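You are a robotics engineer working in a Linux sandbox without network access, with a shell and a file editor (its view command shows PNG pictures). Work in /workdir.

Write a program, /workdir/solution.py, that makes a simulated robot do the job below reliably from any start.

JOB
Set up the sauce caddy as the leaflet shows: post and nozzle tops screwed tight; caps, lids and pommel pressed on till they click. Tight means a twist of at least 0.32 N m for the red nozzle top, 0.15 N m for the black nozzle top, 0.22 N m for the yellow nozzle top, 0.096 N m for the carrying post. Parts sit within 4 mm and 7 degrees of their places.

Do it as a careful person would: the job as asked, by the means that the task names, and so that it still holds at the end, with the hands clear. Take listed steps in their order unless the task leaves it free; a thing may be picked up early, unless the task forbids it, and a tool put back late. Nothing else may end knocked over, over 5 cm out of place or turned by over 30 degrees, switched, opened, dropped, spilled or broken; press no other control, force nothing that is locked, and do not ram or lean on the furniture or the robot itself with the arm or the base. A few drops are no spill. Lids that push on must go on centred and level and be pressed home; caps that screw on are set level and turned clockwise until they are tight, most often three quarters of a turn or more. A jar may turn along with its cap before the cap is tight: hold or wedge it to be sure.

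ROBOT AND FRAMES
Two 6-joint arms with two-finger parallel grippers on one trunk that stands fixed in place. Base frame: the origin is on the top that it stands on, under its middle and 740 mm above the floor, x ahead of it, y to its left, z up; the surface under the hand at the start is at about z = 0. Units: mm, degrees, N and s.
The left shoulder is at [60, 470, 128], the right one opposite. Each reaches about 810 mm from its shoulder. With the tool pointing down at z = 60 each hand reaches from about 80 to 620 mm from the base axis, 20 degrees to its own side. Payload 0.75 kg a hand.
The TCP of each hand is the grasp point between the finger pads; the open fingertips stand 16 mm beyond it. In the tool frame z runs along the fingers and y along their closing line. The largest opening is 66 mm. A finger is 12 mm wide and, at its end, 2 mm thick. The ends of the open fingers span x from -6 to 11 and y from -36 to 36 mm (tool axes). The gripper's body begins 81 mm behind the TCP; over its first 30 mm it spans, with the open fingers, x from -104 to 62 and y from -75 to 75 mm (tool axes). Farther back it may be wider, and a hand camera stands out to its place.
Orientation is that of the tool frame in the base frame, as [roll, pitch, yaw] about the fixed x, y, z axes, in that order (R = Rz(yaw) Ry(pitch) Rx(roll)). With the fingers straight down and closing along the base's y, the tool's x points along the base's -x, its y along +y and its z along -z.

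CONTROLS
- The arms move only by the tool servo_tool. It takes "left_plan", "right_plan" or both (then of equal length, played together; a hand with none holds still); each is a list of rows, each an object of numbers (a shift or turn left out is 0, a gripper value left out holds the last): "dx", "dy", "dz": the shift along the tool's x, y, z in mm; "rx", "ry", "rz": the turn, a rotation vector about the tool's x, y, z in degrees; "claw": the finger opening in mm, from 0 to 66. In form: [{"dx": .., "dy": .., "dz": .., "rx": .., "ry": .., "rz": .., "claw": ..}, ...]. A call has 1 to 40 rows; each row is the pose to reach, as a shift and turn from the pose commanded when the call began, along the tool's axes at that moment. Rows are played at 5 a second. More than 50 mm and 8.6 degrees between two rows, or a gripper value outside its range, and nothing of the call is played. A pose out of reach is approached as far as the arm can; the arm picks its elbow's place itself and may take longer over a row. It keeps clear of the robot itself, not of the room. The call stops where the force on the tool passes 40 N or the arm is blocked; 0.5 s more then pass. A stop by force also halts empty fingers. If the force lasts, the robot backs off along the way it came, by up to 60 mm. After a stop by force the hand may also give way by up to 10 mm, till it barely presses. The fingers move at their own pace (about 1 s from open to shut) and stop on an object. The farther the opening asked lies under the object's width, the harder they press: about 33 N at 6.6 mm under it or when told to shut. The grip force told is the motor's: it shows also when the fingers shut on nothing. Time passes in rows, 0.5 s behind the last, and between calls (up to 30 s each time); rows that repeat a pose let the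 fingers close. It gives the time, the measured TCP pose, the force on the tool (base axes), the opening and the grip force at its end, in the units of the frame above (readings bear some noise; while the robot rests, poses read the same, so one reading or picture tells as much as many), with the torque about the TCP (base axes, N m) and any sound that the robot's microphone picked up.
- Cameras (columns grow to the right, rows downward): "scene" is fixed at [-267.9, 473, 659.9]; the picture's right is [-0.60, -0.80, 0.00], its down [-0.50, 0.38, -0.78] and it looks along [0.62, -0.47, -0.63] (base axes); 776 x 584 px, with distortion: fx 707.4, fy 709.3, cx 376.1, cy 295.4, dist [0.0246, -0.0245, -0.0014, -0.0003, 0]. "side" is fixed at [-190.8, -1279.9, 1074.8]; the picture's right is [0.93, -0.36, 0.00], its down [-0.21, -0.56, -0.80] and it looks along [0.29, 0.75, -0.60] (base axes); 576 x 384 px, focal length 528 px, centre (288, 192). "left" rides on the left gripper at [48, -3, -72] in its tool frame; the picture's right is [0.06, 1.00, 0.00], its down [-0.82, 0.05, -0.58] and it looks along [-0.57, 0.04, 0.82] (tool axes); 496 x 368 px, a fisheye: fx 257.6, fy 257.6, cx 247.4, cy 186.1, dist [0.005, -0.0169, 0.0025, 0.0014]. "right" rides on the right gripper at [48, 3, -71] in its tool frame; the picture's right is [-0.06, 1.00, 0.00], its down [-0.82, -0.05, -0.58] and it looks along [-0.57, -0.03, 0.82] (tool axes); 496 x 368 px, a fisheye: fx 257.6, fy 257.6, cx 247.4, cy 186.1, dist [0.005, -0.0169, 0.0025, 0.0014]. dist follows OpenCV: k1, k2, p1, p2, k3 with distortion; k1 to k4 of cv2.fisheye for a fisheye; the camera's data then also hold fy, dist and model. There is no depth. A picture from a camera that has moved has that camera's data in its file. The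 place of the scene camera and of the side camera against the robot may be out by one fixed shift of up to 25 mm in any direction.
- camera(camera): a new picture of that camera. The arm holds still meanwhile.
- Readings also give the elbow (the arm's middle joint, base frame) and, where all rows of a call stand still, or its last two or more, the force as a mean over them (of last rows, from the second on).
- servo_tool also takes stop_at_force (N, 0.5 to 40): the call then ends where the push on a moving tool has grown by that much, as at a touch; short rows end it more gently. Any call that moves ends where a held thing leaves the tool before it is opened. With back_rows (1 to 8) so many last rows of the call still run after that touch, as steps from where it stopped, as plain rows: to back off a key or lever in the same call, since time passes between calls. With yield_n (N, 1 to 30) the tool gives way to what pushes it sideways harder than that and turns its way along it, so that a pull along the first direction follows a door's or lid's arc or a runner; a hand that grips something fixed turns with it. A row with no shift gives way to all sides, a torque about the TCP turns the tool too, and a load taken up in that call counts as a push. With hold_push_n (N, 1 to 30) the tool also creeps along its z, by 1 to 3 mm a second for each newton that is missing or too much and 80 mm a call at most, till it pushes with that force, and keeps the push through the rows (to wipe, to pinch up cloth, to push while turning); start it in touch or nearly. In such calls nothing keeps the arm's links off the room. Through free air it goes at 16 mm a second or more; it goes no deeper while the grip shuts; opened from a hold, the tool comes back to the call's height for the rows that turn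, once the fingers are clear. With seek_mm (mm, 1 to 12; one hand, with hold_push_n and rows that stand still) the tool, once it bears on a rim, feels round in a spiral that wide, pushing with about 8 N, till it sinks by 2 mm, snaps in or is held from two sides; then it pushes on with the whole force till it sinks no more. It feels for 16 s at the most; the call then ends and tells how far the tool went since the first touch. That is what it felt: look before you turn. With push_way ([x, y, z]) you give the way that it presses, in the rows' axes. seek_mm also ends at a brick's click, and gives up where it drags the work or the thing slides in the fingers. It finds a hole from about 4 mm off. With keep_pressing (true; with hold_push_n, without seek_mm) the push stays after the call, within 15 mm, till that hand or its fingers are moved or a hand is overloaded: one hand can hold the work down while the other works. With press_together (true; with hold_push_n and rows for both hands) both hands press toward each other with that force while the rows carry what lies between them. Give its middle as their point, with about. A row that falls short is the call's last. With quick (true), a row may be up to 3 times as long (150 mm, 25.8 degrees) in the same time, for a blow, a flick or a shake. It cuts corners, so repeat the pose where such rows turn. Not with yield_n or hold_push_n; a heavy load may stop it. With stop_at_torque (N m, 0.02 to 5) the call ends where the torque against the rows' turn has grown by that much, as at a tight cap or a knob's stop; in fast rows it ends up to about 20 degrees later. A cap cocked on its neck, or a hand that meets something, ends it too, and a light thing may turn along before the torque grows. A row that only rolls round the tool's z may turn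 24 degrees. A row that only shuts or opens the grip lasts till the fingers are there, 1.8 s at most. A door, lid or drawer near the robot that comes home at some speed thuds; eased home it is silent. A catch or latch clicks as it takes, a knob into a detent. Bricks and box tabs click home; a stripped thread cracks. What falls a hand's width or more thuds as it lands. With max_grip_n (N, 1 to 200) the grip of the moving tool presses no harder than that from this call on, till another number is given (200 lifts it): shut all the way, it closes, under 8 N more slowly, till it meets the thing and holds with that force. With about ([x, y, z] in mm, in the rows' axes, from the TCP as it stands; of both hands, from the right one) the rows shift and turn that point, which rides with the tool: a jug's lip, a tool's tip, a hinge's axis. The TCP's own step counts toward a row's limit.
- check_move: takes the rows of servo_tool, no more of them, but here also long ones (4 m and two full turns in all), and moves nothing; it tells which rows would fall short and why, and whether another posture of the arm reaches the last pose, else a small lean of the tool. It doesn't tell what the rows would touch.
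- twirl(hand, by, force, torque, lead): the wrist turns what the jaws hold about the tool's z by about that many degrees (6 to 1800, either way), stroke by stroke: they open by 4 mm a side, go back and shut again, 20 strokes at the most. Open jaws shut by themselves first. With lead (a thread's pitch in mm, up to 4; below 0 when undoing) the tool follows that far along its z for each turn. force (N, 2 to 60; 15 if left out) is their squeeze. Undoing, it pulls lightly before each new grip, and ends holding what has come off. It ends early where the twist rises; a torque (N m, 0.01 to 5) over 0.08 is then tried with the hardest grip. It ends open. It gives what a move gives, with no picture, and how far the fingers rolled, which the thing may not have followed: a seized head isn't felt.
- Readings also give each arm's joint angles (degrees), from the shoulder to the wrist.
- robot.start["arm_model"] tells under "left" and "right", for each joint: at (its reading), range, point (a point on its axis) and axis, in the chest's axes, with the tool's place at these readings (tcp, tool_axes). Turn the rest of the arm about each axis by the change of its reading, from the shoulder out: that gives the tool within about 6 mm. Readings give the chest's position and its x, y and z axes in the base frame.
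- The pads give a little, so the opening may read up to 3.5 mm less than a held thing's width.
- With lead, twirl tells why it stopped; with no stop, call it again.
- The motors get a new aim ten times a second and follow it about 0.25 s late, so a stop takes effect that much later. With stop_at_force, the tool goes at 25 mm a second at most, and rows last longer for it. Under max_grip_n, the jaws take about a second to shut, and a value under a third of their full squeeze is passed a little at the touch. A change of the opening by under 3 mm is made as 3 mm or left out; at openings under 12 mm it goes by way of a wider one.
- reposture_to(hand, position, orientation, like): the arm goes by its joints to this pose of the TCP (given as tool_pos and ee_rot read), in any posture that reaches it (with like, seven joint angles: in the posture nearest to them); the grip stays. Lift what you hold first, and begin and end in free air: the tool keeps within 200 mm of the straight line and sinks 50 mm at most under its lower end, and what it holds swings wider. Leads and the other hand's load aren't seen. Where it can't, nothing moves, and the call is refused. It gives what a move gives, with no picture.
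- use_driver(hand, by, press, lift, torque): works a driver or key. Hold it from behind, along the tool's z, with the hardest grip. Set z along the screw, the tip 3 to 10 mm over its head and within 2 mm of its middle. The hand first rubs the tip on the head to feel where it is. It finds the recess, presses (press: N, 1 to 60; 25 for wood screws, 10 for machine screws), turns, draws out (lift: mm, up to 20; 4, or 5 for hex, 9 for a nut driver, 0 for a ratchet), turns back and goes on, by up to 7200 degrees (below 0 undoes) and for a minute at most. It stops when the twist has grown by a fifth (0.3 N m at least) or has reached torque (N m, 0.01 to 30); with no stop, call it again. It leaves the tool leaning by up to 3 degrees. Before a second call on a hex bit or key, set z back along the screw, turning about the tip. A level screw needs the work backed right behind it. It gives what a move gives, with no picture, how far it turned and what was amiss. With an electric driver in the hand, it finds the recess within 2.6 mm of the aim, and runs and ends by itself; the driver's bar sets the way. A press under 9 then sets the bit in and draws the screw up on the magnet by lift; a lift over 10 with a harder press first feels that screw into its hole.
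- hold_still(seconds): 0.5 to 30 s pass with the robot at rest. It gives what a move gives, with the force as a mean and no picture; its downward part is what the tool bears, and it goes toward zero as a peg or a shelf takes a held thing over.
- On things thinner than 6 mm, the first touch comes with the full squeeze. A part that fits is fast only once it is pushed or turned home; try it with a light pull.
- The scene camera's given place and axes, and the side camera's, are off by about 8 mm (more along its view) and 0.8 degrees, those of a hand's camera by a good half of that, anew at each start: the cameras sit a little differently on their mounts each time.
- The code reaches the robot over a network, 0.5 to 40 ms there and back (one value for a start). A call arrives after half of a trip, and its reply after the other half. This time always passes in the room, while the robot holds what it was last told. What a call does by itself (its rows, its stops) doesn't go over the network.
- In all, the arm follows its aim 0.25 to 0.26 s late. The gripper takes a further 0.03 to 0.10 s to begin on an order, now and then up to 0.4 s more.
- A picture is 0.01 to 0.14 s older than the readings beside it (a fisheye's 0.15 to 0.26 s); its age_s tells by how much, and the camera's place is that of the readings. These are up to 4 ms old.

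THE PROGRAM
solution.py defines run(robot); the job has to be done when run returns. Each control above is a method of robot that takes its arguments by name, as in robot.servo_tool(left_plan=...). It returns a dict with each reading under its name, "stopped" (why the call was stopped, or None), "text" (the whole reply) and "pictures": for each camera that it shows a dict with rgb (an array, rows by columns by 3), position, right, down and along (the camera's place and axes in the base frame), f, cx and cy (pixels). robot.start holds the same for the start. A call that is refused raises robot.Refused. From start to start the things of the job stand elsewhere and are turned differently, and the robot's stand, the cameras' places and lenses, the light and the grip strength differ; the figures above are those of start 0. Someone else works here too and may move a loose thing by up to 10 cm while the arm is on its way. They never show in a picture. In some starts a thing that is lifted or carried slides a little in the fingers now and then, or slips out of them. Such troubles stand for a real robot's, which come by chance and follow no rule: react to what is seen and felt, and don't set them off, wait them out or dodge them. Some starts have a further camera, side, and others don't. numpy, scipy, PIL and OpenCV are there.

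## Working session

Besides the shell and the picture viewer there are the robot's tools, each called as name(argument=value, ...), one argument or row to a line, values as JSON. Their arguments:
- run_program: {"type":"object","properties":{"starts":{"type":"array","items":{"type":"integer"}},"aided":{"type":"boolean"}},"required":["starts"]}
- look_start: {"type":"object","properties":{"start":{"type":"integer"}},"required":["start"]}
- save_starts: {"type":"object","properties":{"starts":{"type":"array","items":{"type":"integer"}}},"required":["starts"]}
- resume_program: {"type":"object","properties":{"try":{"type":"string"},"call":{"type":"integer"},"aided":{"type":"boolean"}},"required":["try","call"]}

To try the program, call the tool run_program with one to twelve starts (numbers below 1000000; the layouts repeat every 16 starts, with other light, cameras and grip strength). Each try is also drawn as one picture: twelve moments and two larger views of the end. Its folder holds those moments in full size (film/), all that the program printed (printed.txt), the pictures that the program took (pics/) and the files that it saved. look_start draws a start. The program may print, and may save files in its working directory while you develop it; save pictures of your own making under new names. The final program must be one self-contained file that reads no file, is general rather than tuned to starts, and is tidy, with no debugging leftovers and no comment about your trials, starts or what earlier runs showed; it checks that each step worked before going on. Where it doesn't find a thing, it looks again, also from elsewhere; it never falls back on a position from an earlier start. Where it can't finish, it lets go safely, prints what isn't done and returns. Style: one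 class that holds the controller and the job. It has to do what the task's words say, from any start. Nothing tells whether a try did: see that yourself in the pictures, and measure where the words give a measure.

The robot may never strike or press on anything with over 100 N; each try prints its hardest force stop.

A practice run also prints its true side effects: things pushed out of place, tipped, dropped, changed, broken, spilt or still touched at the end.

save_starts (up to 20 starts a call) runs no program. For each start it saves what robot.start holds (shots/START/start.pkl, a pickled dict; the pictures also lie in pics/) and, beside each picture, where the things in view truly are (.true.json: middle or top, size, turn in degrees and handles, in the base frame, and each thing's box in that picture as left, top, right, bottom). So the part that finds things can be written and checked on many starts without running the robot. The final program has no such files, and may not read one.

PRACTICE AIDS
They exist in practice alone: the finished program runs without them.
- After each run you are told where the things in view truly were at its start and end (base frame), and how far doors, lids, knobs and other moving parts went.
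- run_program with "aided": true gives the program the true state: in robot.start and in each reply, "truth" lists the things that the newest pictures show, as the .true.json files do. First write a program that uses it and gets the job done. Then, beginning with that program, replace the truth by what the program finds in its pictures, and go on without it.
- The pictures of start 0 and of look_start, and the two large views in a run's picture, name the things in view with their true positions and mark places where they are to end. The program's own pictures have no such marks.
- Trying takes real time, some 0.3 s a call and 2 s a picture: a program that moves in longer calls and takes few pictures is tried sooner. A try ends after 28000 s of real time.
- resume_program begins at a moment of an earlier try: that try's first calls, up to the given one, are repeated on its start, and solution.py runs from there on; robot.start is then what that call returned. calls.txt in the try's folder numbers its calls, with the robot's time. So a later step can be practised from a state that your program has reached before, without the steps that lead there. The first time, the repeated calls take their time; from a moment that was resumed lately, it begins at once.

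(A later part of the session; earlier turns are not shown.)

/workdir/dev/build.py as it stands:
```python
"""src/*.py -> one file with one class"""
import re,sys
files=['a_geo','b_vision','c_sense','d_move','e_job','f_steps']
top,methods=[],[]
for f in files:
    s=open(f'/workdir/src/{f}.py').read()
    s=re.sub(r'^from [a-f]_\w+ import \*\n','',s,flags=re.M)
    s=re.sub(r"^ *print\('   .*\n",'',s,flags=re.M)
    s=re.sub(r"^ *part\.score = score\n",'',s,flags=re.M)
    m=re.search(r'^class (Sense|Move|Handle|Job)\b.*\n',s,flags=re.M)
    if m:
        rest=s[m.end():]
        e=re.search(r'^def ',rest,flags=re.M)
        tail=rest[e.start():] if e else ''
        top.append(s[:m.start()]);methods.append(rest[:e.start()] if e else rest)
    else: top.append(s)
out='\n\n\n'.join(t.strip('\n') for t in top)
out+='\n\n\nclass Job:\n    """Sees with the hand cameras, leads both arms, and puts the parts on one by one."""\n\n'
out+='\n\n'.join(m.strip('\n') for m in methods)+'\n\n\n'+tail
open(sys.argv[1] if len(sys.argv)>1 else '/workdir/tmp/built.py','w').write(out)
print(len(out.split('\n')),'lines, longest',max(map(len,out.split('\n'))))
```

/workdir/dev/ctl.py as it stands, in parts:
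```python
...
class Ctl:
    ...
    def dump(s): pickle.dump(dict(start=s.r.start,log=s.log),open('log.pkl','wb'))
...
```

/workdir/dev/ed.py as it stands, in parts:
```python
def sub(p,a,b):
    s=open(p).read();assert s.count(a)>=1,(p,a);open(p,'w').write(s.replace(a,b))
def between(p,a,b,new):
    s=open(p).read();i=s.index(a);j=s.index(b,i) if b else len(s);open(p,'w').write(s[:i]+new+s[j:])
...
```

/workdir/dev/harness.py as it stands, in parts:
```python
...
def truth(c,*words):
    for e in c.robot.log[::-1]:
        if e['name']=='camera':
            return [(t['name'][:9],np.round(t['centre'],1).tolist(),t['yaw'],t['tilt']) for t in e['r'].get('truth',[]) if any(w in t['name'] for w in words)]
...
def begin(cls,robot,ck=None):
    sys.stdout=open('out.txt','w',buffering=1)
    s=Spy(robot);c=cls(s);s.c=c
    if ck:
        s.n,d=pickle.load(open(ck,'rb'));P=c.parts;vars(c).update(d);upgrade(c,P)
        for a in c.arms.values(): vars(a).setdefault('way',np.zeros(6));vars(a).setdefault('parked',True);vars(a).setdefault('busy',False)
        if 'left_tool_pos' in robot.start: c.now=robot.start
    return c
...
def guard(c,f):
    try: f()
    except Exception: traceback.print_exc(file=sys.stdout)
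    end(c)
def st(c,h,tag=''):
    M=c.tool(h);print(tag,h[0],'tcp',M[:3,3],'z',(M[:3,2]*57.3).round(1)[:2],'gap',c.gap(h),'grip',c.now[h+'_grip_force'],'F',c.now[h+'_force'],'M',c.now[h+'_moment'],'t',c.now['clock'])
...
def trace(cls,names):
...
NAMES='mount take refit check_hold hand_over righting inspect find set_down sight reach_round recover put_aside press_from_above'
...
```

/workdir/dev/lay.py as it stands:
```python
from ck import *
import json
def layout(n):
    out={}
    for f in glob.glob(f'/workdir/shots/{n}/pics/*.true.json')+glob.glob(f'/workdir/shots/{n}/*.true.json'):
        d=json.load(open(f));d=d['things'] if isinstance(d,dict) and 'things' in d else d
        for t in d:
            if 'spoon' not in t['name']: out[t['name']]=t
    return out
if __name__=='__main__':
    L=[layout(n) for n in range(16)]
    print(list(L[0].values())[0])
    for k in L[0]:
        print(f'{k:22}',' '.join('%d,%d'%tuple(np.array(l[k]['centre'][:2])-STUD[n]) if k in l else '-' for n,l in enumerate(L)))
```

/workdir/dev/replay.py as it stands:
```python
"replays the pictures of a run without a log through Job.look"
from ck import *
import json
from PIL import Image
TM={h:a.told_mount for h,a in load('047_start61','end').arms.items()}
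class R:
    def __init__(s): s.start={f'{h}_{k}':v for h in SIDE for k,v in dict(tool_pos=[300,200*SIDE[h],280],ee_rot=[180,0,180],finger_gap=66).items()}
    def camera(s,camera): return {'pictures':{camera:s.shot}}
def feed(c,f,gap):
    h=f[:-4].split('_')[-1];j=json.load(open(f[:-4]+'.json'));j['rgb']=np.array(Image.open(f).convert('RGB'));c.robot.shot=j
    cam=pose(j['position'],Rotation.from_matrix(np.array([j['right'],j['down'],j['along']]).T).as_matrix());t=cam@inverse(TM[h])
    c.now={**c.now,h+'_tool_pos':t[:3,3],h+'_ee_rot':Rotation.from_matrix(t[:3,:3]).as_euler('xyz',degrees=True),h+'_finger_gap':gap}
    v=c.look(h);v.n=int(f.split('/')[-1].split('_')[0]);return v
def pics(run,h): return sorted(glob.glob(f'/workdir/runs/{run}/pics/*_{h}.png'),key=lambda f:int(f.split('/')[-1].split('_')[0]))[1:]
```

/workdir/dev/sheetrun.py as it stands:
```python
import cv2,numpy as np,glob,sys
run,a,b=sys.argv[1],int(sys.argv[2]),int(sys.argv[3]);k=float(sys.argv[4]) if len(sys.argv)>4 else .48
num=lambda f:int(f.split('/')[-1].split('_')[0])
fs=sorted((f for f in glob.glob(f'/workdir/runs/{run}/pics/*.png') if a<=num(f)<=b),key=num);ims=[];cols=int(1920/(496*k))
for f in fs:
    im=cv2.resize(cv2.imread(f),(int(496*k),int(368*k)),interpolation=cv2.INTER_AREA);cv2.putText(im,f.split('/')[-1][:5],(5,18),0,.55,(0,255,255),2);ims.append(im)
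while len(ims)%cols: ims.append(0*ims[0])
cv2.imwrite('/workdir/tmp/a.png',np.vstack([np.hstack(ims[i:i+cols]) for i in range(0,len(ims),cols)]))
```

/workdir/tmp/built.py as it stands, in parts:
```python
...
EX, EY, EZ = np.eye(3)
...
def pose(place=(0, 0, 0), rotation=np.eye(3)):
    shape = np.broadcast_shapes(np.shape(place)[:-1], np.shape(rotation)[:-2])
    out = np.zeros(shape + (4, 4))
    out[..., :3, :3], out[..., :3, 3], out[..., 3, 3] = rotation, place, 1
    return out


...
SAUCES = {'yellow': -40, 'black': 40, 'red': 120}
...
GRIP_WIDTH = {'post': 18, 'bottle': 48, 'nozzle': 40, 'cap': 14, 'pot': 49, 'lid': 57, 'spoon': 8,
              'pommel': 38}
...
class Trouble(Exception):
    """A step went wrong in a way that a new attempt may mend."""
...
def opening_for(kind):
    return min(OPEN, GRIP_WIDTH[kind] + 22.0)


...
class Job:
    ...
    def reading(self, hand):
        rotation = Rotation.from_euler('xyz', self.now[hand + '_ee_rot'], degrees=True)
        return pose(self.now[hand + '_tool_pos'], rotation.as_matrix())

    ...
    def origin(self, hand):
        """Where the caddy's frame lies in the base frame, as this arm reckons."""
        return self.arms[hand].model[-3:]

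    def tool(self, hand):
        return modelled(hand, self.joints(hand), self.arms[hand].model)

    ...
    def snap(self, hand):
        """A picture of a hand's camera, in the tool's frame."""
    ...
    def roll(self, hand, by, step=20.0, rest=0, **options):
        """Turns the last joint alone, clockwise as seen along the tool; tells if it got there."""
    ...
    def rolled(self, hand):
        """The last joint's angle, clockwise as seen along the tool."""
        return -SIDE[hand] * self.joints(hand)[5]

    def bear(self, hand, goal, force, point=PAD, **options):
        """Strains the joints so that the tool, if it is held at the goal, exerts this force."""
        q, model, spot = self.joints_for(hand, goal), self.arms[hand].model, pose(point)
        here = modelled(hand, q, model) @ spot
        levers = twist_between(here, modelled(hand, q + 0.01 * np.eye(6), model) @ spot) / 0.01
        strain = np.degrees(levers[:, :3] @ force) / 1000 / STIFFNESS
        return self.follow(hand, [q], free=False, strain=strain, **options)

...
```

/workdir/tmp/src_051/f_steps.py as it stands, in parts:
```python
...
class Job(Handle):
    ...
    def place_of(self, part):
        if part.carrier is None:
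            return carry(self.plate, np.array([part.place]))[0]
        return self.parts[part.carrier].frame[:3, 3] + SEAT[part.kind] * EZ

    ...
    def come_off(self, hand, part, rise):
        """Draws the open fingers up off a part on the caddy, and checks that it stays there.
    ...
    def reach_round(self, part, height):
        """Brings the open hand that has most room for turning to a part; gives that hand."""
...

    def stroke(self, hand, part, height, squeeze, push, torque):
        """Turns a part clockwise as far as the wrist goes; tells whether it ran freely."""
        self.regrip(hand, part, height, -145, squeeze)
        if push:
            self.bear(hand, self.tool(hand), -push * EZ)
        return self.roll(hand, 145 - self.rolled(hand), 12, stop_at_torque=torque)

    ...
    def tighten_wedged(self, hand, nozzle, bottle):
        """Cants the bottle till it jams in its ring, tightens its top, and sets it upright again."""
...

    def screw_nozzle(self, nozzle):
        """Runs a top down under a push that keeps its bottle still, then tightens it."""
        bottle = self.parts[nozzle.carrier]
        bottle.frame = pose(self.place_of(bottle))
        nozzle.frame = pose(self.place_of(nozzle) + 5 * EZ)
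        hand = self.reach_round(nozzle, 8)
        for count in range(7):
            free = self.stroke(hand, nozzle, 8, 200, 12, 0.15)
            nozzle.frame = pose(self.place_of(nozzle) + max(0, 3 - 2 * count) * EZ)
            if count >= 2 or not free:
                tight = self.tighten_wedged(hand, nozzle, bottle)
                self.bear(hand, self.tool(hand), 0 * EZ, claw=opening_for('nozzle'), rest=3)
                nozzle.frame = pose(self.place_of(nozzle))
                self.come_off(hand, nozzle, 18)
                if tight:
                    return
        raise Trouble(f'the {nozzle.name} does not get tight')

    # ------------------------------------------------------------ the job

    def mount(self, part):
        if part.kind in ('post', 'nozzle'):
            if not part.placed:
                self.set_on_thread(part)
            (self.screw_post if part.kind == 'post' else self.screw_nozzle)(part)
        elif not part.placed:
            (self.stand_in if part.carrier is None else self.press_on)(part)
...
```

```bash
cd /workdir/dev; export OMP_NUM_THREADS=1 OPENBLAS_NUM_THREADS=1; python - <<'E'
from ed import *
sub(J,'''    def stroke(self, hand, part, height, squeeze, push, torque):
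        """Turns a part clockwise as far as the wrist goes; tells whether it ran freely."""''','''    def stroke(self, hand, part, height, squeeze, push, torque, end=145):
        """Turns a part clockwise till the wrist is at the angle end; tells whether it ran freely."""''')
sub(J,'return self.roll(hand, 145 - self.rolled(hand), 12, stop_at_torque=torque)','return self.roll(hand, end - self.rolled(hand), 12, stop_at_torque=torque)')
between(J,'    def screw_nozzle(self, nozzle):','    # ------------------------------------------------------------ the job','''    def centre(self, nozzle, height):
        """Takes a top to be so high over its seat, on a bottle in the middle of its ring."""
        bottle = self.parts[nozzle.carrier]
        bottle.frame = pose(self.place_of(bottle))
        nozzle.frame = pose(self.place_of(nozzle) + height * EZ)

    def screw_nozzle(self, nozzle):
        """Runs a top down under a push that keeps its bottle still, then tightens it.

        The stroke that seats the top ends where the fingers have room beside the post.
        """
        def leave(height, opening):
            self.bear(hand, self.tool(hand), 0 * EZ, claw=opening, rest=3)
            self.centre(nozzle, height)
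            self.come_off(hand, nozzle, 18)

        self.centre(nozzle, 5)
        hand = self.reach_round(nozzle, 8)
        for count, height in enumerate((3, 1, 0, 0, 0, 0, 0)):
            free = self.stroke(hand, nozzle, 8, 200, 12, 0.15, 145 if count < 2 else 110)
            if count >= 2 or not free:
                leave(height, GRIP_WIDTH['nozzle'] + 12)
                self.centre(nozzle, height)
                tight = self.tighten_wedged(hand, nozzle, self.parts[nozzle.carrier])
                leave(0, opening_for('nozzle'))
                if tight:
                    return
            self.centre(nozzle, height)
        raise Trouble(f'the {nozzle.name} does not get tight')

''')
E
cat > t104.py <<'E'
from replay import *
c=Job(R());P=c.parts
num=lambda f:int(f.split('/')[-1].split('_')[0])
fs=sorted(pics('051_start90','left')+pics('051_start90','right'),key=num)
for f in fs:
    n=num(f)
    if n>398: break
    if n>=260 and not P['post'].placed:
        P['post'].frame=pose(c.place_of(P['post']));P['post'].placed=P['post'].done=True;c.plate_touched=True
    if n>=312 and not P['red bottle'].placed:
        for k in SAUCES: b=P[k+' bottle'];b.frame=pose(c.place_of(b));b.placed=b.done=True
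    v=feed(c,f,38.5 if n in(336,398) else 66)
print(c.origin('left'),c.origin('right'),c.plate[:3,3])
for k in('yellow','black'): p=P[k+' nozzle'];p.frame=pose(c.place_of(p));p.placed=True;p.done=k=='yellow'
c.arms['left'].parked=False
d={k:v for k,v in vars(c).items() if k!='robot'};pickle.dump((387,d),open('../tmp/ck_90.pkl','wb'))
E
python t104.py
cat > ../solution.py <<'E'
import sys; sys.path[:0]=['/workdir/src','/workdir/dev']
from f_steps import *
from harness import *
def run(robot):
    T=trace(Job,NAMES+' come_off tighten_wedged stroke')
    c=begin(T,robot,'/workdir/tmp/ck_90.pkl');h='left';p=c.parts['black nozzle']
    c.arms[h].aim=c.reading(h);c.arms[h].adrift=False
    def f():
        st(c,h,'start')
        c.bear(h,c.tool(h),0*EZ,claw=52,rest=3);st(c,h,'open');c.snap(h)
        c.centre(p,0);c.come_off(h,p,18);st(c,h,'off');print(truth(c,'black'))
        c.centre(p,0);print(c.tighten_wedged(h,p,c.parts['black bottle']))
        c.bear(h,c.tool(h),0*EZ,claw=62,rest=3);c.centre(p,0);c.come_off(h,p,18);print(truth(c,'black'))
        c.screw_nozzle(p);print(truth(c,'black'),c.plate[:3,3])
    guard(c,f)
E
python build.py; python names.py ../tmp/built.py
```

```text
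[279.7 -54.8  -0.5] [281.9 -50.3  -0.2] [-1.2 -1.6  0. ]
2099 lines, longest 116
missing attrs set() | unused methods {'finish'} | unused globals set()
```

resume_program(
  try="051_start90",
  call=387,
  aided=true,
)

```text
start 90: the program ran to its end; ended at 720 s after 58 calls; force stops 0; side effects: none; picture: runs/053_start90/film.png
truly, at the start (base frame, mm): red squeeze bottle middle [476.0, 393.0, 57.0], turned -156.0 degrees; black squeeze bottle middle [431.0, 245.0, 66.0], turned -123.0 degrees; yellow squeeze bottle middle [141.0, 250.0, 57.0], turned 120.0 degrees; green relish pot middle [393.0, -280.0, 31.0], turned -7.0 degrees; relish spoon middle [427.0, 60.0, 60.0], turned -90.0 degrees; orange relish pot middle [227.0, -275.0, 31.0], turned -90.0 degrees; relish spoon middle [427.0, 10.0, 60.0], turned -90.0 degrees; blue relish pot middle [317.0, -275.0, 31.0], turned -90.0 degrees; relish spoon middle [427.0, -40.0, 60.0], turned -90.0 degrees; red nozzle top middle [345.0, 288.0, 31.0], turned -80.0 degrees; red tip cap middle [143.0, 49.0, 7.0], turned 19.0 degrees; black nozzle top middle [227.0, 218.0, 31.0], turned -90.0 degrees; black tip cap middle [315.0, 373.0, 7.0], turned 158.0 degrees; yellow nozzle top middle [317.0, 218.0, 31.0], turned -90.0 degrees; yellow tip cap middle [391.0, 172.0, 16.0], turned -68.0 degrees; green pot lid middle [227.0, -392.0, 15.0], turned -22.0 degrees
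truly, at the end (base frame, mm): red squeeze bottle middle [327.0, 63.0, 72.0], turned 159.0 degrees; black squeeze bottle middle [326.0, -15.0, 72.0], turned -32.0 degrees; yellow squeeze bottle middle [325.0, -96.0, 72.0], turned -59.0 degrees; green relish pot middle [393.0, -280.0, 31.0], turned -7.0 degrees; relish spoon middle [427.0, 60.0, 60.0], turned -90.0 degrees; orange relish pot middle [227.0, -275.0, 31.0], turned -90.0 degrees; relish spoon middle [427.0, 10.0, 60.0], turned -90.0 degrees; blue relish pot middle [317.0, -275.0, 31.0], turned -90.0 degrees; relish spoon middle [427.0, -40.0, 60.0], turned -90.0 degrees; red nozzle top middle [345.0, 288.0, 31.0], turned -80.0 degrees; red tip cap middle [127.0, 106.0, 9.0], turned -57.0 degrees; black nozzle top middle [326.0, -15.0, 138.0], turned 45.0 degrees; black tip cap middle [125.0, -75.0, 9.0], turned -156.0 degrees; yellow nozzle top middle [325.0, -96.0, 138.0], turned 126.0 degrees; yellow tip cap middle [112.0, -135.0, 9.0], turned 56.0 degrees; green pot lid middle [227.0, -392.0, 15.0], turned -22.0 degrees
```

```bash
cd /workdir/dev; cp ../tmp/solution_051.py ../solution.py; cut -c1-250 ../runs/053_start90/out.txt; python sheetrun.py 053_start90 0 999 0.96
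```

```text
start l tcp [ 50.7  39.2 136.8] z [0.1 0.2] gap 38.1 grip 23.9 F [-8.8, 15.9, -6.0] M [-0.34, -0.17, -0.03] t 647.9
open l tcp [ 50.9  38.9 136.3] z [0.2 0. ] gap 52.1 grip 0.0 F [1.3, -3.2, -4.2] M [-0.25, -0.25, 0.05] t 649.3
  sight black nozzle -> 0.60 <[ 51.7  38.5 117. ] z[ 0.   0.  57.3]> [392]
come_off left -> None  [392]
off l tcp [ 51.2  38.3 162.6] z [ 1.6 -2.4] gap 52.1 grip 0.0 F [1.7, -2.9, -6.3] M [-0.33, -0.03, -0.03] t 651.6
[('black squ', [326.0, -16.0, 72.0], 59.0, 0), ('black noz', [326.0, -16.0, 138.0], 149.0, 0), ('black tip', [125.0, -75.0, 9.0], -156.0, 0)]
   cant 12.5 [ 0.5 -0.1 -0.6] [-0.7  0.7  0. ]
   twists [ 0. 17. 22. 29. 29. 45.]
tighten_wedged left -> True  [405]
True
  sight black nozzle -> 0.55 <[ 51.5  38.4 117. ] z[ 0.   0.  57.3]> [409]
come_off left -> None  [409]
[('black squ', [327.0, -17.0, 72.0], 58.0, 0), ('black noz', [327.0, -17.0, 138.0], 136.0, 0), ('black tip', [125.0, -75.0, 9.0], -156.0, 0)]
reach_round black nozzle -> right  [412]
   [422 servo_tool] stopped in row 8 (right hand): the torque grew by the amount asked; the commanded pose is now the measured one
stroke right -> False  [422]
  sight black nozzle -> 0.58 <[ 49.5  34.5 120. ] z[ 0.   0.  57.3]> [426]
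come_off right -> None  [426]
   cant 12.5 [-3.6  3.4 -0.1] [ 0.5 -0.9  0. ]
   twists [ 0. -1.  3.  5. 24. 42. 57.]
tighten_wedged right -> True  [441]
  sight black nozzle -> 0.64 <[ 47.8  38.5 117. ] z[ 0.   0.  57.3]> [445]
come_off right -> None  [445]
[('black squ', [326.0, -15.0, 72.0], -32.0, 0), ('black noz', [326.0, -15.0, 138.0], 45.0, 0), ('black tip', [125.0, -75.0, 9.0], -156.0, 0)] [-1.2 -1.8  0. ]
MARK end call 445 t=719.9
```

View /workdir/tmp/a.png

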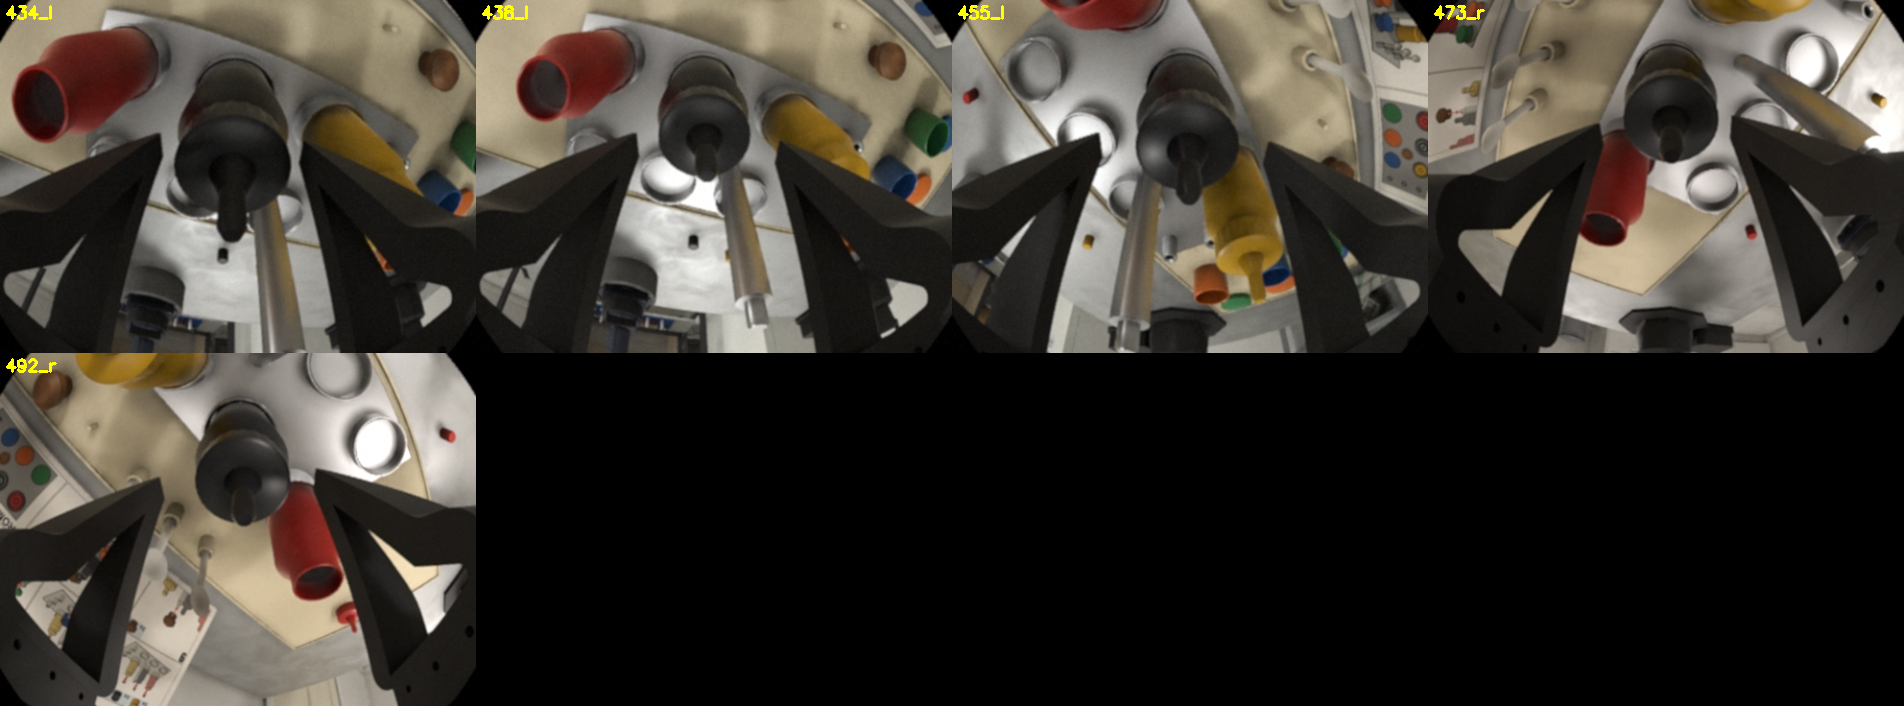

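```bash
cd /workdir; export OMP_NUM_THREADS=1 OPENBLAS_NUM_THREADS=1; python dev/build.py /workdir/solution.py; python dev/names.py solution.py; diff tmp/solution_051.py solution.py; cp solution.py tmp/solution_054.py; rm -rf tmp/src_054; cp -r src tmp/src_054; grep -n "print(\|^class \|^import\|^from\|open(" solution.py; cd dev; timeout 400 python fake.py "[5]" 2>&1 | tail -5
```

```text
2099 lines, longest 116
missing attrs set() | unused methods {'finish'} | unused globals set()
1894,1895c1894,1895
<     def stroke(self, hand, part, height, squeeze, push, torque):
<         """Turns a part clockwise as far as the wrist goes; tells whether it ran freely."""
---
>     def stroke(self, hand, part, height, squeeze, push, torque, end=145):
>         """Turns a part clockwise till the wrist is at the angle end; tells whether it ran freely."""
1899c1899
<         return self.roll(hand, 145 - self.rolled(hand), 12, stop_at_torque=torque)
---
>         return self.roll(hand, end - self.rolled(hand), 12, stop_at_torque=torque)
1955,1956c1955,1956
<     def screw_nozzle(self, nozzle):
<         """Runs a top down under a push that keeps its bottle still, then tightens it."""
---
>     def centre(self, nozzle, height):
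>         """Takes a top to be so high over its seat, on a bottle in the middle of its ring."""
1959c1959,1971
<         nozzle.frame = pose(self.place_of(nozzle) + 5 * EZ)
---
>         nozzle.frame = pose(self.place_of(nozzle) + height * EZ)
> 
>     def screw_nozzle(self, nozzle):
>         """Runs a top down under a push that keeps its bottle still, then tightens it.
> 
>         The stroke that seats the top ends where the fingers have room beside the post.
>         """
>         def leave(height, opening):
>             self.bear(hand, self.tool(hand), 0 * EZ, claw=opening, rest=3)
>             self.centre(nozzle, height)
>             self.come_off(hand, nozzle, 18)
> 
>         self.centre(nozzle, 5)
1961,1963c1973,1974
<         for count in range(7):
<             free = self.stroke(hand, nozzle, 8, 200, 12, 0.15)
<             nozzle.frame = pose(self.place_of(nozzle) + max(0, 3 - 2 * count) * EZ)
---
>         for count, height in enumerate((3, 1, 0, 0, 0, 0, 0)):
>             free = self.stroke(hand, nozzle, 8, 200, 12, 0.15, 145 if count < 2 else 110)
1965,1968c1976,1979
<                 tight = self.tighten_wedged(hand, nozzle, bottle)
<                 self.bear(hand, self.tool(hand), 0 * EZ, claw=opening_for('nozzle'), rest=3)
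<                 nozzle.frame = pose(self.place_of(nozzle))
<                 self.come_off(hand, nozzle, 18)
---
>                 leave(height, GRIP_WIDTH['nozzle'] + 12)
>                 self.centre(nozzle, height)
>                 tight = self.tighten_wedged(hand, nozzle, self.parts[nozzle.carrier])
>                 leave(0, opening_for('nozzle'))
1970a1982
>             self.centre(nozzle, height)
6:import contextlib
7:import itertools
8:from types import SimpleNamespace
10:import cv2
11:import numpy as np
12:from scipy.sparse.csgraph import dijkstra
13:from scipy.spatial.transform import Rotation
676:class Trouble(Exception):
731:class Job:
2058:                print(f'{part.name}: {trouble}')
2096:        print(f'Cannot go on: {trouble}.')
2098:    print(f'Not done: {", ".join(missing)}.' if missing else 'The caddy is set up.')
5 [ 327. -105.] left=[] takes=26 blind=0 T=677 cpu=52 ['r3/45', 'r7/94', 'r12/94', 'r13/98']
     TROUBLE mount pommel the pommel did not click [  0.   0. 192.]
```

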